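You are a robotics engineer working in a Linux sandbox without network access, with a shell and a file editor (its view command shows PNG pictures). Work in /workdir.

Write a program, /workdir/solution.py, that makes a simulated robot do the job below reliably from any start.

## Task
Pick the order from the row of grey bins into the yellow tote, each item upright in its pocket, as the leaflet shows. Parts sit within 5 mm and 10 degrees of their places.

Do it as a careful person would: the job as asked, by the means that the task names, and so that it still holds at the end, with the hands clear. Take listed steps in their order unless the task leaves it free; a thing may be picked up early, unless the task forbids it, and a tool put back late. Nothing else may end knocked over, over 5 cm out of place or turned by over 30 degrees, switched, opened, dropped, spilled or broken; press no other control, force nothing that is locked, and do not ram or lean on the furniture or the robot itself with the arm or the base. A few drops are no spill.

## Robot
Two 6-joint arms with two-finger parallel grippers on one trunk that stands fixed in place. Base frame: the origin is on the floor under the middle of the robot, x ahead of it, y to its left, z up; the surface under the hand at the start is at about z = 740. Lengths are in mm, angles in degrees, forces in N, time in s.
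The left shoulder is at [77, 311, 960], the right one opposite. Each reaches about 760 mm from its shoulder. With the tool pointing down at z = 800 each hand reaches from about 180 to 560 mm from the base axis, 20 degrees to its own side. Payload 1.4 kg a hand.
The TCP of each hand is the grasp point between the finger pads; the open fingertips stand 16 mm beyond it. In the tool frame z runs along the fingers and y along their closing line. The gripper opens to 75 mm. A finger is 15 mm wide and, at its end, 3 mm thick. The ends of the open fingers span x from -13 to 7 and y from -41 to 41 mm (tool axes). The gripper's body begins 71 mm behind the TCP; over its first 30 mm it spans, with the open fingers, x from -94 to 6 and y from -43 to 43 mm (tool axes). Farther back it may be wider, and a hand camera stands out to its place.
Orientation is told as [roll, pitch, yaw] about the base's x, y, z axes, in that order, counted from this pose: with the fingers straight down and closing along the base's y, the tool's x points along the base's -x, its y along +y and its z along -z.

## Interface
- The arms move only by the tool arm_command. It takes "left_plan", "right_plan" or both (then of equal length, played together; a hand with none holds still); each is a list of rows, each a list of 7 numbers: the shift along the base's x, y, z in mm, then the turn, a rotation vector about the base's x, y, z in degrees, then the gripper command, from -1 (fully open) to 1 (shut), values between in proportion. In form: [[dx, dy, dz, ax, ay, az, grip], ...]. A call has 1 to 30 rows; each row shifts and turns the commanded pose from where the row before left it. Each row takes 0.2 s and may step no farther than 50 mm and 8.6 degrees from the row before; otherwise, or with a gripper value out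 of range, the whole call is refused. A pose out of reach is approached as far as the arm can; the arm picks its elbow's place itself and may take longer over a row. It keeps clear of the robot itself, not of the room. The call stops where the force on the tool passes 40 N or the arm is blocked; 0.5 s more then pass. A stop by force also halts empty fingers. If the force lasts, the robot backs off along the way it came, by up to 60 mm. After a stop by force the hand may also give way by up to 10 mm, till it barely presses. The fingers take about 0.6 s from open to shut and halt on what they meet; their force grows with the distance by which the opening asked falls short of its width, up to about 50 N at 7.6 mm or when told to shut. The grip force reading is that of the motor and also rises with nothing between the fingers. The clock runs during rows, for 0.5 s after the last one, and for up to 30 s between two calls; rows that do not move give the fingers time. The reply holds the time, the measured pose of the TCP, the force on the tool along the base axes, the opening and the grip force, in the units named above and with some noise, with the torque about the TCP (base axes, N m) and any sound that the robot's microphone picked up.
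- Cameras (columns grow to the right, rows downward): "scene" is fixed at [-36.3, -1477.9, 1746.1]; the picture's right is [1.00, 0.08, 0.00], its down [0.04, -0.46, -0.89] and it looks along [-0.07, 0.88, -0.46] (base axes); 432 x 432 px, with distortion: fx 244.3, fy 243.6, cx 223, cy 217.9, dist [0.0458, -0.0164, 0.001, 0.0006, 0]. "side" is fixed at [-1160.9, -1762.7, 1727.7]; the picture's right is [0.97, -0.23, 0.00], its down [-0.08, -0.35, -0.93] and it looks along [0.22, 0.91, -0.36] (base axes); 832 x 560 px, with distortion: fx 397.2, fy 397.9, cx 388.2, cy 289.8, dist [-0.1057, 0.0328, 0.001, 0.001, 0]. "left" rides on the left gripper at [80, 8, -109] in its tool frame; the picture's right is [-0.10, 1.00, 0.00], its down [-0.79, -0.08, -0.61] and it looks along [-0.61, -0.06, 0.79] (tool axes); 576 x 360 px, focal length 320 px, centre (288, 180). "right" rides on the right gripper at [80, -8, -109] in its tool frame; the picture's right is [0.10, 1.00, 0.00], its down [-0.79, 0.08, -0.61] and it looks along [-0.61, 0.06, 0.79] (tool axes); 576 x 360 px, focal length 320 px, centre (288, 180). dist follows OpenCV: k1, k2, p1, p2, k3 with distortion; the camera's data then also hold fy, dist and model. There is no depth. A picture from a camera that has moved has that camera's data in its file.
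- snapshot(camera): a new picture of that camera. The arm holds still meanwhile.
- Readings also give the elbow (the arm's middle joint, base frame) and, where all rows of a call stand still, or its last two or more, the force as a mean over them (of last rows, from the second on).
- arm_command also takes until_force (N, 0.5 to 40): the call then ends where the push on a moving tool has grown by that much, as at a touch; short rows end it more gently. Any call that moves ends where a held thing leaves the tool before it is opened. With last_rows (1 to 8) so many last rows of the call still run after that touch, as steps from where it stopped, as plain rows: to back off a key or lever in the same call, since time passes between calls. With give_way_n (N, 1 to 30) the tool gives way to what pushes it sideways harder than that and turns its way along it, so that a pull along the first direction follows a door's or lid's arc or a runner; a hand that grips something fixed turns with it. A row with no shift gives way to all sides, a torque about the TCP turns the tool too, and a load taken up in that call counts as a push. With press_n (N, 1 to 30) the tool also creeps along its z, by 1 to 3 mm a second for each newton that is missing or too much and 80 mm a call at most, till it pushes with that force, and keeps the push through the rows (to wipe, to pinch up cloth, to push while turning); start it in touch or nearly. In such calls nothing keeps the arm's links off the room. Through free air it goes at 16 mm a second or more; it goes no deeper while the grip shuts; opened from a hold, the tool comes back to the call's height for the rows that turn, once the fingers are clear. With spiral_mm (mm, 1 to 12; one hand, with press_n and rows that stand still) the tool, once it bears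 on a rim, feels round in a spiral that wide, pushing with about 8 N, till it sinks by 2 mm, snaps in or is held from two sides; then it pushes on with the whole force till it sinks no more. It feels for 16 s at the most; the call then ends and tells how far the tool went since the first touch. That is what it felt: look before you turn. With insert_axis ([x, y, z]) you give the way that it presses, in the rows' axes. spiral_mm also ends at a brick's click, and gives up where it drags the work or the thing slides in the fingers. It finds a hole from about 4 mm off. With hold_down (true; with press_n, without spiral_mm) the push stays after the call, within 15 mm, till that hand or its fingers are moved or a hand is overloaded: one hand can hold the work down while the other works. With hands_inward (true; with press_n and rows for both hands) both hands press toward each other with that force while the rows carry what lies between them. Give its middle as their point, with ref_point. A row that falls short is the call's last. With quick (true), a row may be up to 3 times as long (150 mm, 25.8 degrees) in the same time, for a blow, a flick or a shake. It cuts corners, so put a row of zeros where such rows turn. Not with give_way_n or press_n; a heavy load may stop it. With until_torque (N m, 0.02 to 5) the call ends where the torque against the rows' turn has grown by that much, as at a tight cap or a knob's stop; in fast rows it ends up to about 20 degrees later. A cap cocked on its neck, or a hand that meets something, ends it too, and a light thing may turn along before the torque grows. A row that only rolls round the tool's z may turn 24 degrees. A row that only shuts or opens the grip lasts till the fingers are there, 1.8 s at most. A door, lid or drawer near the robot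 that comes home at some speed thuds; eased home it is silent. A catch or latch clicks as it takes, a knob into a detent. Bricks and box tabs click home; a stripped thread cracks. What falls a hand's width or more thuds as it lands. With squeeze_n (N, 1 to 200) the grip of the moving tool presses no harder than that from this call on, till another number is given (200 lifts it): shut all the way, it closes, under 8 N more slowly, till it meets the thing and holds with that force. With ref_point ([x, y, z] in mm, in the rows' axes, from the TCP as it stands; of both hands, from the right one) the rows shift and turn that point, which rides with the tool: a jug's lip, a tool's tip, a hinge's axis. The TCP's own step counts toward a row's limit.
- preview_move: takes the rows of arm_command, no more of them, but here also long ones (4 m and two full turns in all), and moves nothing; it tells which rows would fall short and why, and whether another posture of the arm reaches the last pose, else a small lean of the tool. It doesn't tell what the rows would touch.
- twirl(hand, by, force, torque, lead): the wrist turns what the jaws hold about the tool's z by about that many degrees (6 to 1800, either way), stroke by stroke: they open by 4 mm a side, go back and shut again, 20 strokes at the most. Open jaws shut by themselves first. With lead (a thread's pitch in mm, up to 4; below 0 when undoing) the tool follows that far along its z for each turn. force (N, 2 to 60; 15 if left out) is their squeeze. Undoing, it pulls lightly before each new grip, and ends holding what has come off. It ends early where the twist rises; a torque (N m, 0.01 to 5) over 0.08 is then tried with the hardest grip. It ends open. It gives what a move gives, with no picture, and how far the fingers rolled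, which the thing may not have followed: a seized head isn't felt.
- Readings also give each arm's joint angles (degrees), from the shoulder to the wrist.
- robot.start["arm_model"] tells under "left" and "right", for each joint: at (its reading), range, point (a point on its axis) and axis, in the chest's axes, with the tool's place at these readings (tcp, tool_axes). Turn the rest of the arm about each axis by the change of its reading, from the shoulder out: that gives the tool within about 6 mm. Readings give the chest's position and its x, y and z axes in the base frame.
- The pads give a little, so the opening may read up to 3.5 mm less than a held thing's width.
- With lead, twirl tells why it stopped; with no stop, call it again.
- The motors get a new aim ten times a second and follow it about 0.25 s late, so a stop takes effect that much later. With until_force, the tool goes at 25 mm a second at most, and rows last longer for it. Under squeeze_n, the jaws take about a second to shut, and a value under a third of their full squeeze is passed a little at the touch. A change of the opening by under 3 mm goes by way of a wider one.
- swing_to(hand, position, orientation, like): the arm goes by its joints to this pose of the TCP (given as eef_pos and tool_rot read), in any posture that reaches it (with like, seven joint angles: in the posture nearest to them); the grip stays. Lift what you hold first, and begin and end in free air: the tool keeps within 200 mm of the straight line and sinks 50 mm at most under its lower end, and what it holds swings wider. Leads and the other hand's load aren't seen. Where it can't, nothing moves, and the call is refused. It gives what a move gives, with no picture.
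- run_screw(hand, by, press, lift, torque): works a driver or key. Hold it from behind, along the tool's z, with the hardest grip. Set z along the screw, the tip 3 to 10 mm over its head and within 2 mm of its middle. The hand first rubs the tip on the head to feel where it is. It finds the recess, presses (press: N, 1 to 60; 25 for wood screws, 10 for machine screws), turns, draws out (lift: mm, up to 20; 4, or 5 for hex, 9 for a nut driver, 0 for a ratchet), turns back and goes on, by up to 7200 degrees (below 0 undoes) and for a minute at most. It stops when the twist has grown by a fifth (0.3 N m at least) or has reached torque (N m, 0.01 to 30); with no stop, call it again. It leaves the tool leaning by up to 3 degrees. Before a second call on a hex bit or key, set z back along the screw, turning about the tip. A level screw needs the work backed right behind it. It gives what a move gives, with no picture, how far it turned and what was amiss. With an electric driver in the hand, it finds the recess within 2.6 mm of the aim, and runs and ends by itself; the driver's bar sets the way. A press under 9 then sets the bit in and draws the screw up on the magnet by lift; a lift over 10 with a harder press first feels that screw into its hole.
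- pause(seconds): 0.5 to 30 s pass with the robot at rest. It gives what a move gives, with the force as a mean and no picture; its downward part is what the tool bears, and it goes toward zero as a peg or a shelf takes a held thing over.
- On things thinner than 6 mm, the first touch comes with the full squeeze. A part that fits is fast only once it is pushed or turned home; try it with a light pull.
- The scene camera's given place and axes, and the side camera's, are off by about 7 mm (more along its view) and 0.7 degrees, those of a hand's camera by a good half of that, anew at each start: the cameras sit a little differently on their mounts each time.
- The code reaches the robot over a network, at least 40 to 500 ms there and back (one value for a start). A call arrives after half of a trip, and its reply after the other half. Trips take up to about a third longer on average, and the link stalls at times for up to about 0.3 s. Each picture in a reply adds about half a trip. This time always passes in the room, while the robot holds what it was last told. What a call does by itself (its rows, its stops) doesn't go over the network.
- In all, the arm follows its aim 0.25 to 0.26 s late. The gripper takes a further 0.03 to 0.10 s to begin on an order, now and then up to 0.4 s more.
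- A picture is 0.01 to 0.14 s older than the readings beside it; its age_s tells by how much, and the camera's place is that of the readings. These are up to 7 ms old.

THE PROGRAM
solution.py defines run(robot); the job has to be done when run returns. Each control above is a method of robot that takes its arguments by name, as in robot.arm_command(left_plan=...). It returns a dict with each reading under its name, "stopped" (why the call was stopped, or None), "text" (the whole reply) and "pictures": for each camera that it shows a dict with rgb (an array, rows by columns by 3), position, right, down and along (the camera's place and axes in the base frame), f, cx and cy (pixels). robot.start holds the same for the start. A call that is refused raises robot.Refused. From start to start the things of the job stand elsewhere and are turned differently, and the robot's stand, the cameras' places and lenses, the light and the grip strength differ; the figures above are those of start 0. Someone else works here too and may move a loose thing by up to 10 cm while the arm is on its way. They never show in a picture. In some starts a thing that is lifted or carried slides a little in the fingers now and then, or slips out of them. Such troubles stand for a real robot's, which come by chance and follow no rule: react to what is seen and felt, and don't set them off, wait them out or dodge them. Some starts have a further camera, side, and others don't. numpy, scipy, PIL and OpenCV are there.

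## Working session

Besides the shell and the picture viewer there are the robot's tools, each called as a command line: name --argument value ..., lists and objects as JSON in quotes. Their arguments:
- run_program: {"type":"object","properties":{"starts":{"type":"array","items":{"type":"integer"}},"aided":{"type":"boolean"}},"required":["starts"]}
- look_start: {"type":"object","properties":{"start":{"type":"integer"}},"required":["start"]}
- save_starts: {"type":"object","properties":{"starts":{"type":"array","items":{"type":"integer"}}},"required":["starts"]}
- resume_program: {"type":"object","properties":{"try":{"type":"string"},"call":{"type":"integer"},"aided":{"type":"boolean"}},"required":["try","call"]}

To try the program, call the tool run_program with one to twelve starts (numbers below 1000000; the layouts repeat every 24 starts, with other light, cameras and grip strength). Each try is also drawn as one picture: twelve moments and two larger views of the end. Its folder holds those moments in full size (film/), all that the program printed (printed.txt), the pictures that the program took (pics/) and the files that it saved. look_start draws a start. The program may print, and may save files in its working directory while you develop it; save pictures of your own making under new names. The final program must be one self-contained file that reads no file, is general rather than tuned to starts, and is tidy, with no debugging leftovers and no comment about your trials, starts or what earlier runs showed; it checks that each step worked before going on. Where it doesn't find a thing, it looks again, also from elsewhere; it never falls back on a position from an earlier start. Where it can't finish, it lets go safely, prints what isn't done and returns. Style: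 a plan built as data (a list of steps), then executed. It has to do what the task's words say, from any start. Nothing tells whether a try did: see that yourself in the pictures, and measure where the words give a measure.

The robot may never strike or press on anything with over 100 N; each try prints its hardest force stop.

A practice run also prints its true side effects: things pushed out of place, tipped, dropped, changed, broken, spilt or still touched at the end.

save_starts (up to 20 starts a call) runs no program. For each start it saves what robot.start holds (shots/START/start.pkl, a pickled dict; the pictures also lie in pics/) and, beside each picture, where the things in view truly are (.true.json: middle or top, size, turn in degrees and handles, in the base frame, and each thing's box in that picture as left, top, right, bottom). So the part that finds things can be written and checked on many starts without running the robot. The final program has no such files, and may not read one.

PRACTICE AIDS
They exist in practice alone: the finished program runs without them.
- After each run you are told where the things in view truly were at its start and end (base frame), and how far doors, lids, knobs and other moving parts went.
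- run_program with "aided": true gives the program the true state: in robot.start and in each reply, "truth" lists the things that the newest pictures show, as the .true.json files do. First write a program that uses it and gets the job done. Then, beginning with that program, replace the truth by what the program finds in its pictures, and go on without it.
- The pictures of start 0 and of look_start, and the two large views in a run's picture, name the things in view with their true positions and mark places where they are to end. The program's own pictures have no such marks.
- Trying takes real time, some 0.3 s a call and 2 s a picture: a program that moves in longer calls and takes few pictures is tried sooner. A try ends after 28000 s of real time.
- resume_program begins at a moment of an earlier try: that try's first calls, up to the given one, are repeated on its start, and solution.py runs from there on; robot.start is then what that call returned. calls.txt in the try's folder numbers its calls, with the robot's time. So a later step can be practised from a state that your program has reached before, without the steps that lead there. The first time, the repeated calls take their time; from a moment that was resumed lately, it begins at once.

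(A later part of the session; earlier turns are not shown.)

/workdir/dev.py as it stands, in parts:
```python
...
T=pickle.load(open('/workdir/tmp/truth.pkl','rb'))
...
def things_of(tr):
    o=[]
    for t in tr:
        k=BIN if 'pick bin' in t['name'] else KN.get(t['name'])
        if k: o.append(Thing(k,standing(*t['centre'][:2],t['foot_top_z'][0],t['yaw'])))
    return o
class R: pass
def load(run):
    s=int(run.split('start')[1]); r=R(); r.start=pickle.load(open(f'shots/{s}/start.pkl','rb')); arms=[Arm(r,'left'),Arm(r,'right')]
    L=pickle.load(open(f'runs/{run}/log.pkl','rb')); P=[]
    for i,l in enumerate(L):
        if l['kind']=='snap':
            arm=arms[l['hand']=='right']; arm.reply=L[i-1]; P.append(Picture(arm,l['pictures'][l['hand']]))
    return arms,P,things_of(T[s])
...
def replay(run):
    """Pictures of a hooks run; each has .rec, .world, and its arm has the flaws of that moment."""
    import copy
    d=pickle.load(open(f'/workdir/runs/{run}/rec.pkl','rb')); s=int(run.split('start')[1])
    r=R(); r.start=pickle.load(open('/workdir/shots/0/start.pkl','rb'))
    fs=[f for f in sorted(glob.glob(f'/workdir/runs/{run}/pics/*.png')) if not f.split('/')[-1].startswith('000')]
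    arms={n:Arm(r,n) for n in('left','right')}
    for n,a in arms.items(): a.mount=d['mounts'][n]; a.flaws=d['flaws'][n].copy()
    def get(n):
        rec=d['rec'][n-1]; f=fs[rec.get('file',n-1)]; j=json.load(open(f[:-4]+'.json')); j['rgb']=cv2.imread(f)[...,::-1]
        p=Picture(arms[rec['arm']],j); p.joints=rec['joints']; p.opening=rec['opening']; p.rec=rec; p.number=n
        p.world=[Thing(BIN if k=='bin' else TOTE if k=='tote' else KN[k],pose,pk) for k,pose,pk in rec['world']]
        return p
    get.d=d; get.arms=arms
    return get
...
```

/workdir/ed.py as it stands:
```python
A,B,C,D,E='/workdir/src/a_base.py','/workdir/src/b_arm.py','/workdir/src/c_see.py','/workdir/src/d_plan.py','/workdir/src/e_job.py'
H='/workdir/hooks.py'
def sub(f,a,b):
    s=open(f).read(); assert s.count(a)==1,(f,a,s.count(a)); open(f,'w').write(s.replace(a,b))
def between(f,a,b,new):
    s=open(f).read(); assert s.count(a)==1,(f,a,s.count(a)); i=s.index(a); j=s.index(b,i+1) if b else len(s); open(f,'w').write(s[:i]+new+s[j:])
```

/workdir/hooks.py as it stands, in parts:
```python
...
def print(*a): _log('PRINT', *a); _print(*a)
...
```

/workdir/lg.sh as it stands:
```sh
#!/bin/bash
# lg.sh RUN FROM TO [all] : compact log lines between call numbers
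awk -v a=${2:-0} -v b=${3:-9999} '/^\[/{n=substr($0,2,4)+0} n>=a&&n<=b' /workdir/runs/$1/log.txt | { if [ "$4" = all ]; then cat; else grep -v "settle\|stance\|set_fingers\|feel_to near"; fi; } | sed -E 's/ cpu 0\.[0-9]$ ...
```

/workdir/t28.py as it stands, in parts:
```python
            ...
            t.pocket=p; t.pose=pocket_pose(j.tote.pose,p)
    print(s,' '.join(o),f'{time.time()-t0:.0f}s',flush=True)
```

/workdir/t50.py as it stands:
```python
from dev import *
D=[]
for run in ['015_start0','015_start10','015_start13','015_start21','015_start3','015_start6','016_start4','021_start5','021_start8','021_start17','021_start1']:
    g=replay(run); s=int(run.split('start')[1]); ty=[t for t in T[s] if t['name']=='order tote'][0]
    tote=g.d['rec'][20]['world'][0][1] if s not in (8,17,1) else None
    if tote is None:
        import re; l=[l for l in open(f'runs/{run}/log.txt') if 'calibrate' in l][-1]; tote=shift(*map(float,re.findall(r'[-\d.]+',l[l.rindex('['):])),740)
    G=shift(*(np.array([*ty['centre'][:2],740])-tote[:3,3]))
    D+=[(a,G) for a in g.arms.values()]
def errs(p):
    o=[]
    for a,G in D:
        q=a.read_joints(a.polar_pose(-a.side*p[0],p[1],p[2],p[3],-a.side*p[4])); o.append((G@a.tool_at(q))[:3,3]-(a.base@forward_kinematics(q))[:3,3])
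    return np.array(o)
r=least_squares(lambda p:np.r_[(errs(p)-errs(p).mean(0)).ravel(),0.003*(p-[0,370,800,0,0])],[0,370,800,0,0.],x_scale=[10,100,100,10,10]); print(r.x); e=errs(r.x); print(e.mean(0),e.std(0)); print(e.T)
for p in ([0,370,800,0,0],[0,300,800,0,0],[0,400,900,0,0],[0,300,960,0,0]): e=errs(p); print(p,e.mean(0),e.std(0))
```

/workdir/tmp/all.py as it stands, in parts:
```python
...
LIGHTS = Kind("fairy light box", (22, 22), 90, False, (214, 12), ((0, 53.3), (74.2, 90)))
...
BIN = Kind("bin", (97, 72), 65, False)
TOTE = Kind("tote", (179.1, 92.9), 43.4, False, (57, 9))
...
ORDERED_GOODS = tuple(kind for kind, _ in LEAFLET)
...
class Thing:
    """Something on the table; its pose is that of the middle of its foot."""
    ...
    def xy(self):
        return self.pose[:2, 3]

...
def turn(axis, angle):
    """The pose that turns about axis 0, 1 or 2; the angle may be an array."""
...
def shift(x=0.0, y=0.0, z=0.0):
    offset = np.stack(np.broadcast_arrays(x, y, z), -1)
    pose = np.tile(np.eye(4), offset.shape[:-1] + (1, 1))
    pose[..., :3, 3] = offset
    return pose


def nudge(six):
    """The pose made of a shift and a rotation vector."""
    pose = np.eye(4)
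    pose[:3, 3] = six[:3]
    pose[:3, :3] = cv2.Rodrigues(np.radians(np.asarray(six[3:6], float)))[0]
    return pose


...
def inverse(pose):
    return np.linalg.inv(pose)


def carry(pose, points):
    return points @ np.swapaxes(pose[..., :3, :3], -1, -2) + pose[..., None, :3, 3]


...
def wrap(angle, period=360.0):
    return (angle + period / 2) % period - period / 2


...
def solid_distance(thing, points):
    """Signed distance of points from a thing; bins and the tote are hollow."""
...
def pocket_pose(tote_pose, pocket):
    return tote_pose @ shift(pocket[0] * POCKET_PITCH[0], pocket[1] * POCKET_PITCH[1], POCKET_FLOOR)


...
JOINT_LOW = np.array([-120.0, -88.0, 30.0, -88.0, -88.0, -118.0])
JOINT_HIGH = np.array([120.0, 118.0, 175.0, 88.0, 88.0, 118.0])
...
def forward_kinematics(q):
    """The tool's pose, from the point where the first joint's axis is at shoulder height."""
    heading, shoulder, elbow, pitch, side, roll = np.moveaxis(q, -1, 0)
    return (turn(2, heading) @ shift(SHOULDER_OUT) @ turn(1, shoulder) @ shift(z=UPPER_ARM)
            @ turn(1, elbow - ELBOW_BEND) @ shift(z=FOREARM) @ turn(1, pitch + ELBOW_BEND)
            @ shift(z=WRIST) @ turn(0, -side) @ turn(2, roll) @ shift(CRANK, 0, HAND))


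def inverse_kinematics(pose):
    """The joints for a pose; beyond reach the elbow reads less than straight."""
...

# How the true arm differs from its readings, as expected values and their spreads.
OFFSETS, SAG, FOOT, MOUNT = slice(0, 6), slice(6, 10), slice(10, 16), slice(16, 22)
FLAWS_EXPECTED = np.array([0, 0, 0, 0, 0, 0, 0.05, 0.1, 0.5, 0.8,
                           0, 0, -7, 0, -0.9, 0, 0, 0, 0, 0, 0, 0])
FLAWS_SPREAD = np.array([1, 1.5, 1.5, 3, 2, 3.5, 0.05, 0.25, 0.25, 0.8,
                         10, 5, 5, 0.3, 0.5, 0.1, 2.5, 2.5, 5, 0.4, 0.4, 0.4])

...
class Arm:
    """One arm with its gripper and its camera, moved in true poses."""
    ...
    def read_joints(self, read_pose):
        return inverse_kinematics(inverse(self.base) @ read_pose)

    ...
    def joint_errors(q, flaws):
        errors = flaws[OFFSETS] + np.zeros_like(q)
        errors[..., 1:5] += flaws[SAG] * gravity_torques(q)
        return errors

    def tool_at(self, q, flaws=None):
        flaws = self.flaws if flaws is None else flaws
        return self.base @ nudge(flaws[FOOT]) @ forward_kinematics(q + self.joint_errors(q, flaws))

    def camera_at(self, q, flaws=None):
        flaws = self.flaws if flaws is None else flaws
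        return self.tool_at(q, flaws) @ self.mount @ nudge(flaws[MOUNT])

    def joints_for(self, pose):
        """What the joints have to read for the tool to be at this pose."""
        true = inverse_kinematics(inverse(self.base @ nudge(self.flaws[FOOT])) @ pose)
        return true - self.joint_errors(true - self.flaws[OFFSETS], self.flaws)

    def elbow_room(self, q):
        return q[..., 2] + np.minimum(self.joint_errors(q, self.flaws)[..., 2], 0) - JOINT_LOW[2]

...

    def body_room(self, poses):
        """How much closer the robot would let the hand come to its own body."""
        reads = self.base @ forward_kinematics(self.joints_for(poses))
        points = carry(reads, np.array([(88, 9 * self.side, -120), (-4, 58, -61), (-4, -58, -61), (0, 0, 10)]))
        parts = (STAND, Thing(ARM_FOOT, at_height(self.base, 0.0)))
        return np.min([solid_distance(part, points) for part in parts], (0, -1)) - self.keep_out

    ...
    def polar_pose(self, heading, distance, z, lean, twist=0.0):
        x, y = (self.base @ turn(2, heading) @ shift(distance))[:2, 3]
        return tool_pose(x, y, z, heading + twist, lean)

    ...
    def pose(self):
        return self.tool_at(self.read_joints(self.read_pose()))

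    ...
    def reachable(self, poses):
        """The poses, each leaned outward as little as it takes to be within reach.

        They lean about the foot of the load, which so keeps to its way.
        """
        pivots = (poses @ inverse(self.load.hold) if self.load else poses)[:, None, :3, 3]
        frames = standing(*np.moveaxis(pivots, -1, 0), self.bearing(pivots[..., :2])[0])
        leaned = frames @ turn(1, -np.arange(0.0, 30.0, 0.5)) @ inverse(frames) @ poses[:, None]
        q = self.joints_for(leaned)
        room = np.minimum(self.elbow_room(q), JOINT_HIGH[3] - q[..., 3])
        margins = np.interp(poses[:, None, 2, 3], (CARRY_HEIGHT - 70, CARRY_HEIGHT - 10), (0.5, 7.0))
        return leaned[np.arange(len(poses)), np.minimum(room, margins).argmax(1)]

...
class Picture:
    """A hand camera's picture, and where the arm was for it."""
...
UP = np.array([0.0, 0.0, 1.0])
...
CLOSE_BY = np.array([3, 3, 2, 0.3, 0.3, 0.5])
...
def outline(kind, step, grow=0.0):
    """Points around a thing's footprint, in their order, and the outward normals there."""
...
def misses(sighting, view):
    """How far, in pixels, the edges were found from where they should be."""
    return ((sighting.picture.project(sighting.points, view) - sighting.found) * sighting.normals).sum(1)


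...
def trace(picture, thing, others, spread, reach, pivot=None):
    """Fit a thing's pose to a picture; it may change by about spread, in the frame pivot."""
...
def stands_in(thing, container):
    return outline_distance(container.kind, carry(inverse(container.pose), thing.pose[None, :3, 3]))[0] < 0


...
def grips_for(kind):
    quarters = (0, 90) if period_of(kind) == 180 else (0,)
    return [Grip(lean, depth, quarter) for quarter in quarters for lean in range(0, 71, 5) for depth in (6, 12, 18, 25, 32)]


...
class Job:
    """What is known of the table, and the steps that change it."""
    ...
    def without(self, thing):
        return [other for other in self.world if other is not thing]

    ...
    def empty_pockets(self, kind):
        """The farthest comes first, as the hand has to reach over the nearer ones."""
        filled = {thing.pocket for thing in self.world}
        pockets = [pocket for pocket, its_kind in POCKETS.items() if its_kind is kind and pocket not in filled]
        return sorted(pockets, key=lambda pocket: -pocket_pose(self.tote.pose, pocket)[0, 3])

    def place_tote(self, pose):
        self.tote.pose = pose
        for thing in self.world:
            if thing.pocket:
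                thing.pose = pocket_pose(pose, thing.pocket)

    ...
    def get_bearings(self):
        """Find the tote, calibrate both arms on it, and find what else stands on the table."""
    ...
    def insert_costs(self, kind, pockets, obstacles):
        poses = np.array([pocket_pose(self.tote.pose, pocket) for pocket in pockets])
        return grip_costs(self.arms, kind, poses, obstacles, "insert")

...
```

```bash
cd /workdir && cp -r src old/src_021 && cat > t53.py <<'EOF'
from dev import *
g=replay('021_start1'); p=g(37); kind=LIGHTS
job=Job.__new__(Job); job.arms=list(g.arms.values()); job.world=p.world; job.tote=job.world[0]
G=grips_for(kind)
def sh(c):
    for a,cs in zip('lr',c):
        o=np.argsort(cs)[:4]; print('  ',a,[(tuple(G[i]),round(float(cs[i]),1)) for i in o if np.isfinite(cs[i])])
print([(t.kind.name[:4],t.xy.round().tolist(),round(t.yaw),t.pocket) for t in job.world])
pk=(2,1); print(pocket_pose(job.tote.pose,pk)[:3,3])
print('tote only'); sh(job.insert_costs(kind,[pk],[job.tote])[0])
for t in job.world[1:]:
    c=job.insert_costs(kind,[pk],[job.tote,t])[0]
    if c.min()>job.insert_costs(kind,[pk],[job.tote])[0].min()+.3: print(t.kind.name,t.xy,t.pocket); sh(c)
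t0=job.tote.pose.copy()
for d in (5,10,15,20,25):
    job.place_tote(shift(-d)@t0); print('pull',d); sh(job.insert_costs(kind,[pk],job.world)[0])
print([ (t['name'],t['centre'],t['yaw']) for t in T[1] if 'tote' in t['name'] or 'bin' in t['name']])
EOF
python3 t53.py; W=200 ./lg.sh 021_start1 40 110 | head -30; python3 -c "
import pickle;s=pickle.load(open('/workdir/shots/0/start.pkl','rb'));print([(j['at'],j['range']) for j in s['arm_model']['left']['joints']] if 'joints' in s['arm_model']['left'] else s['arm_model']['left'])"
```

```text
[('tote', [648.0, 141.0], -89, None), ('bin', [402.0, 290.0], 93, None), ('bin', [462.0, 12.0], 87, None), ('bin', [432.0, 520.0], 108, None), ('bin', [425.0, -202.0], 90, None), ('chal', [460.0, -248.0], 94, None), ('zinc', [387.0, 548.0], 8, None), ('cray', [430.0, -134.0], 145, None), ('bulb', [438.0, 248.0], 0, None), ('fair', [413.0, 345.0], 12, None), ('fair', [369.0, 257.0], 48, None), ('mint', [432.0, 56.0], 9, None), ('cray', [359.0, -332.0], -4, None), ('mint', [501.0, 53.0], -4, None), ('liqu', [426.0, -30.0], 0, None), ('mint', [672.0, -184.0], -10, None), ('vita', [689.0, 211.0], -89, (-1, 1)), ('vita', [688.0, 280.0], -89, (-2, 1)), ('vita', [605.0, 140.0], -89, (0, -1))]
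[694.    3.8 745.7]
tote only
   l [((65, 6, 0), 7.8), ((65, 12, 0), 8.5), ((65, 18, 0), 9.6), ((70, 6, 0), 10.1)]
   r [((60, 12, 0), 4.9), ((65, 6, 0), 6.3), ((60, 18, 0), 6.6), ((65, 12, 0), 7.2)]
bin [462.5  12.5] None
   l []
   r []
pull 5
   l []
   r [((60, 6, 0), 12.1)]
pull 10
   l []
   r [((60, 6, 0), 11.0)]
pull 15
   l []
   r [((60, 6, 0), 10.4)]
pull 20
   l [((60, 6, 0), 10.3), ((60, 12, 0), 15.1)]
   r [((55, 6, 0), 7.5), ((55, 12, 0), 8.0), ((60, 6, 0), 9.2), ((55, 18, 0), 9.5)]
pull 25
   l [((60, 6, 0), 9.6), ((60, 12, 0), 14.6)]
   r [((55, 6, 0), 6.1), ((55, 12, 0), 6.6), ((55, 18, 0), 8.0), ((60, 6, 0), 9.0)]
[('order tote', [667.0, 143.0, 762.0], -89.0), ('fourth pick bin', [428.0, -200.0, 772.0], -90.0), ('first pick bin', [432.0, 521.0, 772.0], -71.0), ('second pick bin', [402.0, 292.0, 772.0], -88.0), ('third pick bin', [464.0, 16.0, 772.0], -92.0)]
[77 104] trace calibrate_on pic 1 tote match 0.96 n 132 change [0.7 4.2 -3.3 0.3 0.3 0.2] at [672.7 139.7 736.7]
[77 104] trace calibrate_on pic 2 tote match 1.00 n 288 change [-1.1 0.6 -0.3 0.1 0.2 0.2] at [669.1 141.5 739.7]
[77 104] trace calibrate_on pic 3 tote match 0.91 n 227 change [1.2 1.1 -0.7 -0.1 0.1 -0.2] at [669.6 139.2 739.3]
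[77 104] trace calibrate_on pic 4 tote match 0.99 n 407 change [0.2 -0.9 0.8 -0.1 0.1 0.1] at [667.6 140.1 740.8]
[77 104] trace calibrate_on pic 5 tote match 0.98 n 182 change [0.2 0.2 -0.2 0. 0.2 0.1] at [668.7 140.1 739.8]
[77 104] trace calibrate_on pic 6 tote match 0.86 n 247 change [-0.8 0.1 -0. -0. 0.2 0.3] at [668.6 141.2 740.]
[77 104] trace calibrate_on pic 7 tote match 0.00 n 0 change [0. -0. 0. 0. 0. 0.] at [668.5 140.4 740.]
[77 104] trace calibrate_on pic 8 tote match 0.80 n 28 change [6.7 0.9 -0.1 -1.4 -1. -0.5] at [669.5 133.7 739.9]
[77 104] trace calibrate_on pic 9 tote match 0.96 n 120 change [-3.4 4.4 -3.1 0.3 0.2 0.] at [672.9 143.8 736.9]
[77 104] trace calibrate_on pic 10 tote match 0.97 n 340 change [-0.1 -0.1 0. 0. -0. 0.1] at [668.4 140.5 740.]
[77 104] trace calibrate_on pic 11 tote match 0.91 n 21 change [-1.9 0.5 0.7 0.5 1.9 1.5] at [669. 142.3 740.7]
[77 104] trace calibrate_on pic 12 tote match 0.98 n 164 change [-2.5 8.1 -5.6 0.6 0.1 -0.3] at [676.6 142.9 734.4]
[77 104] trace calibrate_on pic 13 tote match 0.98 n 237 change [1.7 3.7 1.4 0.2 0.1 -0.4] at [672.2 138.7 741.4]
[77 104] trace calibrate_on pic 14 tote match 0.99 n 276 change [-1.7 0. -0. 0.1 0.1 0.1] at [668.5 142.1 740.]
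[77 104] trace calibrate_on pic 15 tote match 0.94 n 262 change [0.5 0.4 1.7 0.2 0. -0.2] at [668.9 139.9 741.7]
[77 104] trace calibrate_on pic 16 tote match 0.97 n 181 change [7.1 -1.6 1.6 -0.2 0.2 0.3] at [666.9 133.3 741.6]
[77 104] trace calibrate_on pic 17 tote match 0.98 n 359 change [0. -0.2 2.2 0.2 0.1 0.2] at [668.3 140.3 742.2]
[77 104] trace calibrate_on pic 18 tote match 0.99 n 315 change [3.5 -2. 3.3 0.1 0.1 -0.1] at [666.6 136.9 743.3]
[77 104] trace calibrate_on pic 19 tote match 1.00 n 226 change [0.5 -1.6 1.3 -0.1 0.2 0.2] at [666.9 139.8 741.3]
[77 104] trace calibrate_on pic 20 tote match 0.84 n 184 change [-0.3 -2. -1.2 -0.6 0.2 0.1] at [666.5 140.6 738.8]
[77 104] calibrate 11 1:0.2 2:0.3 3:0.2 4:0.2 5:0.2 6:0.2 9:0.2 10:0.1 12:0.2 13:0.3 14:0.2 15:0.2 16:0.3 17:0.2 18:0.7 19:0.2 20:0.2 [667.1 140.8]
[77 104] take_stock tot(667,141,-90|0.00) bin(402,290,93|0.00) bin(462,12,87|0.00) bin(432,520,108|0.00) bin(425,-202,90|0.00) vit(460,463,4|1.17) cha(460,-248,94|0.99) zin(387,548,8|0.97) vit(468,566
[77 104] get_bearings 
 [-0.32, -0.41, -0.81, -1.47, 0.06, 2.09, 0.04, 0.14, 0.39, 0.23, -6.81, -2.71, -1.33, 0.3, -0.46, -0.0, 0.31, -2.17, 6.08, 0.56, -0.46, 0.32]
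 [-0.49, 0.25, 1.93, 1.3, 0.25, -6.41, 0.06, -0.2, 0.45, -0.33, 6.8, 2.72, -1.24, 0.24, -0.89, -0.0, 5.57, 2.06, -0.36, 0.58, -0.77, 0.54]
 cpu 23.1
[77 104] hardest_pocket 10.302397009877717
[77 104] pull_tote 31.0 cost 1.4 open 0.0 rise 0.0 [587.5 300.2 791.5] hd 0 lean 20 clear [33.2] room 27.5 cost 3.8 open 0.0 rise 0.0 [589.2 -11.1 791.5] hd 45 lean 30 clear [27.4] room 10.9
[90 148] feel_to SHORT 5 r miss [1.1 0.5 4.8] [0.3 -0.4 -0.] F [-2.8, -1.8, 1.3] q [28. 68. 41. 39. 9. -9.]
[101 180] trace find_tote pic 21 tote match 0.99 n 411 change [-0.2 10.1 0.6 0.1 0.1 0.9] at [648.2 141. 740.6]
{'at': [-33.32, 4.83, 0.0, 103.09, 72.19, 90.42, -33.08], 'range': [[-148.0, 173.0], [-88.0, 118.0], [0.0, 0.0], [2.0, 175.0], [-88.0, 88.0], [2.0, 178.0], [-118.0, 118.0]], 'point': [[60.0, 300.0, -40.9], [76.7, 311.0, 0.0], [76.7, 311.0, 0.0], [95.3, 323.2, 263.1], [305.5, 461.4, 244.8], [338.4, 483.0, 170.7], [305.2, 461.5, 135.5]], 'axis': [[0.0, 0.0, -1.0], [-0.5494, 0.8356, 0.0], [0.0, 0.0, 0.0], [-0.5494, 0.8356, 0.0], [-0.5494, 0.8356, 0.0], [0.8356, 0.5494, -0.0019], [0.0057, -0.0051, 1.0]], 'slides': [False, False, False, False, False, False, False], 'tcp': [260.4, 462.0, 4.7], 'tool_axes': [[-1.0, -0.0044, 0.0056], [-0.0043, 1.0, 0.0052], [-0.0057, 0.0051, -1.0]]}
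```

```bash
cd /workdir && python3 - <<'EOF'
from ed import *
sub(A,'''# How the true arm differs from its readings, as expected values and their spreads.
''','''# How the true arm differs from its readings, as expected values and their spreads. The readings
# are adjusted to tell the TCP's place truly at one pose, whose joints are given for the left arm.
ADJUSTED_AT = np.array([-5.0, 30.0, 75.0, 75.0, 0.0, 0.0])
''') if False else None
EOF
python3 - <<'EOF'
import sys; sys.argv=['x']
exec(open('/workdir/dev.py').read())
r=R(); r.start=pickle.load(open('/workdir/shots/0/start.pkl','rb'))
for n in('left','right'):
    a=Arm(r,n); p=a.polar_pose(-a.side*5,379,960,0); print(p[:3,3],a.read_joints(p))
EOF
ls runs/021_start1/pics | head -5; ls runs | tr '\n' ' '; python3 t50.py | head -3
```

```text
[437.6 267.  960. ] [-5.  35.1 63.1 81.8  0.  -0. ]
[ 437.6 -267.   960. ] [ 5.  35.1 63.1 81.8 -0.   0. ]
000_left.json
000_left.png
000_right.json
000_right.png
000_scene.json
002_start1 003_start0 005_start0 005_start18 005_start4 006_start0 007_start0 008_start1 008_start10 008_start13 008_start17 008_start2 008_start3 008_start6 008_start8 009_start18 010_start0 011_start0 011_start5 012_start0 012_start18 012_start3 013_start0 014_start0 015_start0 015_start10 015_start13 015_start21 015_start3 015_start4 015_start5 015_start6 016_start17 016_start4 016_start5 016_start8 017_start5 018_start5 019_start5 020_start5 021_start1 021_start17 021_start5 021_start8 [  5.3 378.9 959.1  -1.8  -1.1]
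[-0.7 -0.5 -0.4] [1.4 1.4 0.9]
[[-1.5 -0.1  1.3 -1.9 -2.6  2.  -1.1 -1.  -1.2 -1.4 -3.6  1.2  0.5 -1.4  1.  -2.8  0.1  0.1 -0.9 -0.5 -0.3 -1.2]
```

```bash
cd /workdir && python3 - <<'EOF'
from ed import *
sub(A,'''# How the true arm differs from its readings, as expected values and their spreads.
''','''# The right arm's joints where the readings are adjusted to tell the TCP's place truly.
ADJUSTED_AT = np.array([5.0, 35.0, 63.0, 82.0, 0.0, 0.0])
# How the true arm differs from its readings, as expected values and their spreads.
''') if 'How the true arm' in open(A).read() else None
import re
for f in (A,B):
    s=open(f).read()
    if 'How the true arm' in s and 'ADJUSTED_AT' not in s:
        sub(f,'''# How the true arm differs from its readings, as expected values and their spreads.
''','''# The right arm's joints where the readings are adjusted to tell the TCP's place truly.
ADJUSTED_AT = np.array([5.0, 35.0, 63.0, 82.0, 0.0, 0.0])
# How the true arm differs from its readings, as expected values and their spreads.
''')
    if 'FLAWS_EXPECTED = ' in s:
        sub(f,'0, 0, -7, 0, -0.9, 0, 0','0, 0, 0, 0, -0.9, 0, 0')
        sub(f,'10, 5, 5, 0.3, 0.5, 0.1,','2, 2, 1.5, 0.3, 0.5, 0.1,')
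between(B,'''    def tool_at(self, q, flaws=None):''','''    def camera_at(''','''    def foot(self, flaws):
        """Where an arm with these flaws seems to be mounted."""
        q, tilt = ADJUSTED_AT * (-self.side, 1, 1, 1, 1, 1), nudge(flaws[FOOT])
        read, true = forward_kinematics(np.array([q, q + self.joint_errors(q, flaws)]))
        return self.base @ shift(*(read - tilt @ true + tilt)[:3, 3]) @ tilt

    def tool_at(self, q, flaws=None):
        flaws = self.flaws if flaws is None else flaws
        return self.foot(flaws) @ forward_kinematics(q + self.joint_errors(q, flaws))

''')
sub(B,'inverse(self.base @ nudge(self.flaws[FOOT])) @ pose','inverse(self.foot(self.flaws)) @ pose')
between(B,'''    def elbow_room(self, q):''','''    def body_room(''','''    def elbow_room(self, pose, q):
        """How much straighter the elbow may get, both as it reads and as it truly is."""
        return np.minimum(q[..., 2], inverse_kinematics(inverse(self.base) @ pose)[..., 2]) - JOINT_LOW[2]

    def joint_room(self, pose):
        """How far the joints are from their limits at this pose; below 0 it is out of reach."""
        q = self.joints_for(pose)
        return np.minimum(np.minimum(q - JOINT_LOW, JOINT_HIGH - q).min(-1), self.elbow_room(pose, q))

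''')
sub(B,'self.elbow_room(q), JOINT_HIGH[3]','self.elbow_room(leaned, q), JOINT_HIGH[3]')
sub('/workdir/dev.py',"a.flaws=d['flaws'][n].copy()\n","""a.flaws=d['flaws'][n].copy()
    if int(run[:3])<=21:
        for a in arms.values():
            q=ADJUSTED_AT*(-a.side,1,1,1,1,1); f=a.flaws
            f[10:13]=(nudge(f[FOOT])@forward_kinematics(q+a.joint_errors(q,f))-forward_kinematics(q))[:3,3]
""")
EOF
cat > t52.py <<'EOF'
# recalibrate from recorded pictures
from dev import *
for run in sys.argv[1:]:
    g=replay(run); s=int(run.split('start')[1]); old={n:a.flaws.copy() for n,a in g.arms.items()}
    job=Job.__new__(Job); job.arms=list(g.arms.values()); job.world=[]
    P=[g(n) for n in range(1,21)]
    for a in job.arms:
        a.flaws=FLAWS_EXPECTED.copy(); f=f'runs/{run}/pics/000_{a.name}'; j=json.load(open(f+'.json')); j['rgb']=cv2.imread(f+'.png')[...,::-1]; a.first_picture=Picture(a,j); a.first_picture.opening=75.
        a.travel=lambda g:None; a.look=lambda it=iter(P[12:16] if a.name=='right' else P[16:20]):next(it)
    job.sweep=lambda:P[:12]; job.make_way_for=lambda a:None; job.take_stock=lambda p:setattr(job,'world',[job.tote])
    t0=time.time(); job.get_bearings()
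    ty=[t for t in T[s] if t['name']=='order tote'][0]
    errs=[np.median(abs(misses(f.sighting,inverse(p.camera)@job.tote.pose))) for p in P for f in [trace(p,job.tote,[],CLOSE_BY,3)] if f.match>.75 and len(f.sighting.points)>60]
    print(run,'tote err',job.tote.xy-ty['centre'][:2],round(wrap(job.tote.yaw-ty['yaw']),1),'px',np.round(np.mean(errs),2),np.round(max(errs),2),[a.flaws[10:13] for a in job.arms],f'{time.time()-t0:.0f}s',flush=True)
EOF
python3 t52.py 021_start5 021_start8 021_start17 021_start1 016_start4 & python3 t52.py 015_start0 015_start10 015_start13 015_start21 015_start3; wait
```

```text
021_start5 tote err [1.2 1.2] -0.1 px 0.25 0.42 [array([-0.4,  0.7, -0.5]), array([ 0.4, -0.7, -0.9])] 18s
015_start0 tote err [1.2 0.2] -0.1 px 0.28 0.49 [array([0.1, 0.9, 0.2]), array([-0.1, -0.9, -0.4])] 20s
021_start8 tote err [ 0.1 -0. ] 0.2 px 0.2 0.41 [array([ 0. ,  1. , -0.4]), array([-0., -1.,  0.])] 18s
015_start10 tote err [0.2 0.3] -0.3 px 0.21 0.57 [array([ 0.1, -1.1, -0. ]), array([-0.1,  1.1,  0.4])] 18s
021_start17 tote err [ 0.8 -0.1] 0.0 px 0.23 0.39 [array([ 0.1, -0.2,  0.9]), array([-0.1,  0.2,  0.2])] 18s
015_start13 tote err [ 0.2 -0.3] -0.4 px 0.23 0.56 [array([-0.2, -1.3, -0.1]), array([0.2, 1.3, 0.1])] 19s
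021_start1 tote err [0.5 3. ] -0.4 px 0.24 0.68 [array([-0.2,  0.8,  0.9]), array([ 0.2, -0.8, -2.3])] 18s
015_start21 tote err [0.9 0.5] -0.4 px 0.22 0.61 [array([-0.2, -0.9,  0.5]), array([ 0.2,  0.9, -1.2])] 17s
016_start4 tote err [0.8 0.4] 0.5 px 0.25 0.49 [array([ 0.1,  0.9, -0.8]), array([-0.1, -0.9, -0.6])] 18s
015_start3 tote err [1.  1.5] 0.4 px 0.23 0.59 [array([-0.3, -0.8,  1. ]), array([ 0.3,  0.8, -1.5])] 18s
```

```bash
cd /workdir && grep -n "insert False\|lower_into False" runs/021_start5/log.txt | head; cat > t54.py <<'EOF'
from dev import *
import re
for run in sys.argv[1:]:
    g=replay(run); o=[]
    for l in open(f'runs/{run}/log.txt'):
        m=re.search(r'(settle|feel_to).* ([lr]) miss \[(.*?)\] \[(.*?)\] F \[(.*?)\] q \[(.*?)\]',l)
        if not m: continue
        a=g.arms['left' if m[2]=='l' else 'right']; q=np.array(m[6].split(),float); miss=np.array(m[3].split(),float)
        te=inverse_kinematics(inverse(a.base)@a.tool_at(q))[2]
        if min(te,q[2])<36: o.append(f"{l[1:4]}{m[1][0]}{m[2]} read {q[2]:.0f} true {te:.0f} miss {np.linalg.norm(miss):.1f}")
    print(run,' | '.join(o))
EOF
python3 t54.py 021_start5 021_start8 021_start17 021_start1 016_start4
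```

```text
021_start5 188fr read 47 true 26 miss 5.0 | 194sr read 43 true 12 miss 6.3 | 200sr read 42 true 11 miss 1.8 | 201fr read 46 true 23 miss 3.9 | 203fr read 49 true 30 miss 18.5 | 421fr read 34 true 6 miss 3.8 | 431sr read 34 true 6 miss 5.1 | 433fr read 32 true 4 miss 6.6 | 435fr read 39 true 9 miss 14.9
021_start8 
021_start17 226fl read 39 true 35 miss 3.8
021_start1  89sr read 39 true 31 miss 1.5 |  90fr read 41 true 34 miss 4.9
016_start4 
```

```bash
cd /workdir && for s in 8 17 1; do grep -A9 "] pull_tote" runs/021_start$s/log.txt | grep -v settle | sed -E 's/  +/ /g' | cut -c1-190 | grep "pull_tote\|feel_to\|find_tote\|reply\|hardest"; echo; done
```

```text
[ 78 121] pull_tote 38.0 cost 2.6 open 0.0 rise 0.0 [612.6 176.2 791.6] hd -9 lean 24 clear [12.] room 17.5 cost 2.6 open 0.0 rise 0.0 [ 646.7 -143. 791.2] hd 21 lean 36 clear [24.] room 23.
[ 87 155] feel_to near l miss [ 0.6 -0.5 2.4] [-0. -0. -0.1] F [1.1, 0.0, 0.8] q [-12. 65. 47. 42. -0. -5.] cpu 0.0
[ 94 170] feel_to near r miss [-0.6 0.6 1.2] [ 0. 0.1 -0. ] F [-7.9, -1.5, 0.5] q [14. 64. 53. 26. 5. -5.] cpu 0.0
[104 197] trace find_tote pic 21 tote match 1.00 n 361 change [ 3. 14.8 0.8 0.1 -0.1 0.3] at [687.5 24.3 740.8]
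[104 197] hardest_pocket 10.483435169624169 cpu 0.3
[104 197] pull_tote 17.0 cost 1.8 open 0.0 rise 0.0 [593.5 154.4 791.6] hd -8 lean 22 clear [16.3] room 20.8 cost 2.3 open 0.0 rise 0.0 [ 626.7 -144.3 791.4] hd 22 lean 32 clear [30.7] room 
[112 216] feel_to near l miss [-0.5 -0. 3.4] [ 0.2 -0. 0.2] F [-8.5, 1.9, 0.0] q [-15. 63. 51. 43. 1. -7.] cpu 0.0
[119 231] feel_to near r miss [-1.1 -0.7 3. ] [0.1 0.2 0.2] F [-2.8, -0.1, 1.2] q [14. 62. 55. 30. 5. -5.] cpu 0.0
[131 266] trace find_tote pic 22 tote match 0.99 n 356 change [ 1.7 6.8 0.8 0.1 -0.1 -0.2] at [679.4 23.4 740.8]
[131 266] hardest_pocket 8.017225759986715 cpu 0.3
[131 266] pull_tote 9.0 cost 1.7 open 0.0 rise 0.0 [585. 163.5 791.5] hd -9 lean 20 clear [20.1] room 22.2 cost 2.1 open 0.0 rise 0.0 [ 618.1 -144.9 791.5] hd 21 lean 30 clear [34.1] room 25
[136 283] feel_to near l miss [-0.1 0.4 -0.3] [ 0. 0.2 -0. ] F [-9.6, 1.0, 0.9] q [-14. 63. 52. 44. 0. -6.] cpu 0.0
[143 298] feel_to near r miss [-1.4 0.2 2.3] [-0.2 -0.1 0. ] F [3.5, 1.1, 0.6] q [15. 62. 56. 31. 5. -5.] cpu 0.0
[156 342] trace find_tote pic 23 tote match 0.99 n 360 change [ 1.4 2.4 -0.7 -0. -0.1 -0.4] at [675. 22.2 739.3]

[ 78 108] pull_tote 44.0 cost 2.3 open 0.0 rise 0.0 [633.8 133.2 791.4] hd -15 lean 32 clear [26.3] room 22.1 cost 2.3 open 0.0 rise 0.0 [ 634.4 -188.1 791.4] hd 15 lean 32 clear [22.7] room
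[ 87 142] feel_to near l miss [0. 0.1 3.7] [ 0. -0.1 -0. ] F [2.9, -0.7, -0.1] q [-16. 64. 52. 30. 1. -3.] cpu 0.0
[ 94 156] feel_to near r miss [-1.1 -0.6 2.2] [0. 0.3 0.1] F [0.8, 0.3, 1.7] q [10. 62. 56. 31. 4. -3.] cpu 0.0
[104 175] trace find_tote pic 21 tote match 0.99 n 376 change [ 1.7 25.1 0. 0.1 -0.1 -0.3] at [696.8 -29. 740. ]
[104 175] hardest_pocket 18.07808759572586 cpu 0.2
[104 175] pull_tote 28.0 cost 2.1 open 0.0 rise 0.0 [617.9 131.8 791.5] hd -15 lean 30 clear [31.] room 26.2 cost 2.0 open 0.0 rise 0.0 [ 617. -189.1 791.5] hd 15 lean 28 clear [32.] room 25
[112 194] feel_to near l miss [-1.6 -0.2 1. ] [0.1 0.3 0. ] F [-0.3, 0.6, 4.7] q [-17. 62. 56. 31. 1. -3.] cpu 0.0
[118 207] feel_to near r miss [-1.5 -0.2 1.5] [ 0. -0.2 -0.1] F [5.1, 1.0, 3.4] q [10. 61. 57. 34. 3. -3.] cpu 0.0
[128 233] trace find_tote pic 22 tote match 0.99 n 378 change [-1.5 8.3 0.7 0.2 -0. 0.3] at [679.2 -27.5 740.7]
[128 233] hardest_pocket 9.189808928683078 cpu 0.3
[128 233] pull_tote 10.0 cost 1.8 open 0.0 rise 0.0 [599.7 132.6 791.5] hd -15 lean 26 clear [26.4] room 26.6 cost 1.7 open 0.0 rise 0.0 [ 600.5 -187.7 791.6] hd 15 lean 24 clear [34.1] room
[135 251] feel_to near l miss [-0.6 0.7 1.4] [-0.2 0.4 -0.1] F [3.6, -1.1, 5.2] q [-17. 61. 56. 36. 1. -4.] cpu 0.0
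[141 264] feel_to near r miss [0.6 0. 3.3] [ 0.1 -0.5 0. ] F [-1.1, -0.1, 1.1] q [11. 61. 56. 39. 3. -2.] cpu 0.0
[153 300] trace find_tote pic 23 tote match 0.99 n 378 change [ 0.7 4.9 0.8 0.2 -0. 0. ] at [676. -28.2 740.8]

[ 77 104] pull_tote 31.0 cost 1.4 open 0.0 rise 0.0 [587.5 300.2 791.5] hd 0 lean 20 clear [33.2] room 27.5 cost 3.8 open 0.0 rise 0.0 [589.2 -11.1 791.5] hd 45 lean 30 clear [27.4] room 10.
[ 83 132] feel_to near l miss [-0.4 1.4 1.3] [-0.1 0.4 0.1] F [-1.1, -0.3, 2.7] q [ 1. 60. 57. 45. -0. -2.] cpu 0.0
[ 90 148] feel_to SHORT 5 r miss [1.1 0.5 4.8] [ 0.3 -0.4 -0. ] F [-2.8, -1.8, 1.3] q [28. 68. 41. 39. 9. -9.] cpu 0.0
[101 180] trace find_tote pic 21 tote match 0.99 n 411 change [-0.2 10.1 0.6 0.1 0.1 0.9] at [648.2 141. 740.6]
[101 180] hardest_pocket 4.940536278076706 cpu 0.4
```

```bash
cd /workdir && cat > t55.py <<'EOF'
from dev import *
s=int(sys.argv[1])
r=R(); r.start=pickle.load(open(f'shots/{s}/start.pkl','rb')); job=Job(r); job.world=things_of(T[s]); job.tote=[t for t in job.world if t.kind is TOTE][0]
t0=job.tote.pose.copy(); P0={t:t.pose.copy() for t in job.world}
b=min((t for t in job.world if t.kind is BIN),key=lambda t:abs(t.xy[1]-10)); inb=[t for t in job.world if t.kind not in(BIN,TOTE) and stands_in(t,b)]
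def costs():
    obst=list(job.world); o=[]
    for kind in ORDERED_GOODS:
        obst=[t for t in obst if t.kind is not kind]
        for pk in job.empty_pockets(kind):
            c=job.insert_costs(kind,[pk],obst)[0]; a,i=np.unravel_index(c.argmin(),c.shape); g=grips_for(kind)[i]
            o.append(f"{'lr'[a]}{g.lean}/{g.depth}:{c.min():.1f}"); obst.append(Thing(kind,pocket_pose(job.tote.pose,pk),pk))
    return ' '.join(o)
for dx,dy,th,bx in [(0,0,0,0),(31,0,0,0),(35,0,0,0),(44,0,0,9),(44,0,0,25),(44,0,0,40),(31,0,0,40),(31,-30,0,0),(20,-40,0,0),(44,0,4,0),(20,0,-5,0)]:
    job.place_tote(shift(-dx,dy)@t0@turn(2,th))
    for t in [b]+inb: t.pose=shift(-bx)@P0[t]
    gap=min(solid_distance(t,carry(job.tote.pose,outline(TOTE,5.0)[0]+30*UP)).min() for t in job.without(job.tote))
    print((dx,dy,th,bx),f'gap {gap:.0f}',costs())
EOF
python3 t55.py 1
```

```text
(0, 0, 0, 0) gap 35 l50/25:0.6 l50/25:0.9 l35/25:0.4 l70/6:10.9 l60/12:2.5 l55/18:1.9 l35/25:0.7 l30/18:0.8 l50/25:1.0 l45/12:3.5
(31, 0, 0, 0) gap 4 l45/25:0.5 l45/25:0.8 l30/25:0.4 l60/6:10.9 l50/6:9.5 l45/18:1.6 l35/25:0.7 l25/18:0.7 l40/18:1.4 l40/12:3.5
(35, 0, 0, 0) gap 0 l45/25:0.5 l45/25:0.8 l30/25:0.4 l60/6:9.7 l50/6:9.1 l45/18:1.5 l35/25:0.7 l25/18:0.7 l40/18:1.3 l40/12:3.5
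(44, 0, 0, 9) gap 0 l40/25:0.5 l45/25:0.8 l25/25:0.3 l55/6:7.1 l50/6:8.6 l45/18:1.5 l25/25:0.7 l20/25:0.6 l40/18:1.1 l40/12:3.5
(44, 0, 0, 25) gap 16 l40/25:0.5 l45/25:0.8 l25/25:0.3 l55/6:7.6 l50/18:2.2 l45/18:1.5 l25/25:0.7 l20/25:0.6 l40/25:0.8 l40/12:3.5
(44, 0, 0, 40) gap 31 l40/25:0.5 l45/25:0.8 l25/25:0.3 r60/12:2.6 l50/18:1.9 l45/18:1.5 l25/25:0.7 l20/25:0.6 l40/25:0.8 l40/12:3.5
(31, 0, 0, 40) gap 44 l45/25:0.5 l45/25:0.8 l30/25:0.4 l60/12:3.1 l60/12:2.3 l45/18:1.6 l35/25:0.7 l25/18:0.7 r45/25:0.9 l40/12:3.5
(31, -30, 0, 0) gap 4 l45/25:0.5 l45/25:0.8 l30/25:0.4 r55/6:6.9 l0/6:inf l50/18:1.7 l35/25:0.7 l25/18:0.7 r40/18:1.4 l45/12:3.6
(20, -40, 0, 0) gap 15 l50/25:0.6 l45/25:0.8 l35/25:0.4 r60/6:10.0 l60/6:11.2 l50/18:1.8 l40/25:0.7 l30/18:0.7 r40/18:1.2 l45/12:3.6
(44, 0, 4, 0) gap -3 l40/25:0.5 l45/25:0.8 l25/25:0.3 r60/6:10.2 l50/6:9.1 l45/18:1.5 l25/25:0.6 l20/25:0.5 r40/18:1.6 l40/12:3.6
(20, 0, -5, 0) gap 7 l50/18:0.9 l50/25:0.8 l30/25:0.4 l50/18:2.6 l60/6:11.1 l50/18:1.7 l30/18:0.7 l30/18:0.9 l35/18:1.2 r65/32:2.4
```

```bash
cd /workdir && cat > t56.py <<'EOF'
import re,sys,glob,numpy as np
np.set_printoptions(precision=1,suppress=True,linewidth=200)
for f in sorted(sum((glob.glob(f'runs/{p}*/log.txt') for p in sys.argv[1:]),[])):
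    L=open(f).read().split('\n'); o=[]
    for i,l in enumerate(L):
        if '] lower_into' in l:
            k=[x for x in L[i-6:i] if 'feel_to' in x]; b=[x for x in L[:i] if 'bring_over insert' in x][-1]
            m=k and re.search(r'miss \[(.*?)\] \[(.*?)\] F \[(.*?)\]',k[-1])
            if not m: o.append('nolook'); continue
            p,r=np.array(m[1].split(),float),np.array(m[2].split(),float); F=np.array(m[3].split(','),float)
            o.append(f"{'' if 'True' in l else 'NO '}r{float(re.search(r'rise ([0-9.]+)',b)[1]):.0f}:{np.hypot(*p[:2]):.0f},{p[2]-1.5:.0f},{np.linalg.norm(r):.1f},F{F[2]:.0f}")
    print(f.split('/')[1][:11],' '.join(o))
EOF
python3 t56.py 015 016 021
```

```text
015_start0 
015_start10 
015_start13 
015_start21 
015_start3 
015_start4 
015_start5 
015_start6 
016_start17 
016_start4 r0:0,1,0.0,F1 r0:1,-1,0.2,F1 r0:1,-0,0.1,F4 r0:1,-3,0.2,F-0 r0:0,-2,0.5,F0 r0:1,-0,0.1,F1 r0:0,-1,0.1,F5 r0:1,-1,0.1,F0 r0:0,-1,0.1,F2 r0:1,-0,0.1,F0
016_start5 r0:1,-0,0.0,F0 r0:1,-1,0.0,F2 NO r0:16,26,5.6,F11
016_start8 
021_start1 r0:2,-1,0.7,F2 r0:1,4,0.5,F7 r0:1,-1,0.0,F0
021_start17 r0:1,1,0.5,F0 r0:1,-1,0.2,F2 r0:0,4,0.2,F2 r0:1,-1,0.1,F3 r0:2,-0,0.2,F0 r14:1,1,0.4,F0 r0:1,0,0.3,F0 r0:2,-0,0.6,F2 r0:1,-0,0.4,F1 r0:0,-1,0.2,F1
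021_start5 r0:1,-2,0.1,F1 r0:1,-2,0.2,F0 r0:0,-1,0.2,F1 r0:14,10,3.7,F6 r0:1,-1,0.5,F1 r0:0,-1,0.3,F4 r0:3,1,1.0,F1 r0:1,-3,0.3,F1 r0:1,1,0.2,F1 r0:11,8,3.2,F9
021_start8 r0:1,-0,0.3,F-0 r0:1,0,0.2,F1 r0:0,-2,0.2,F2 r0:1,-0,0.1,F2 r7:1,0,0.2,F1 r7:1,-0,0.4,F1 r0:2,-1,0.4,F0 r0:0,-2,0.0,F1 r0:2,-1,0.3,F1 r0:1,-0,0.1,F1
```

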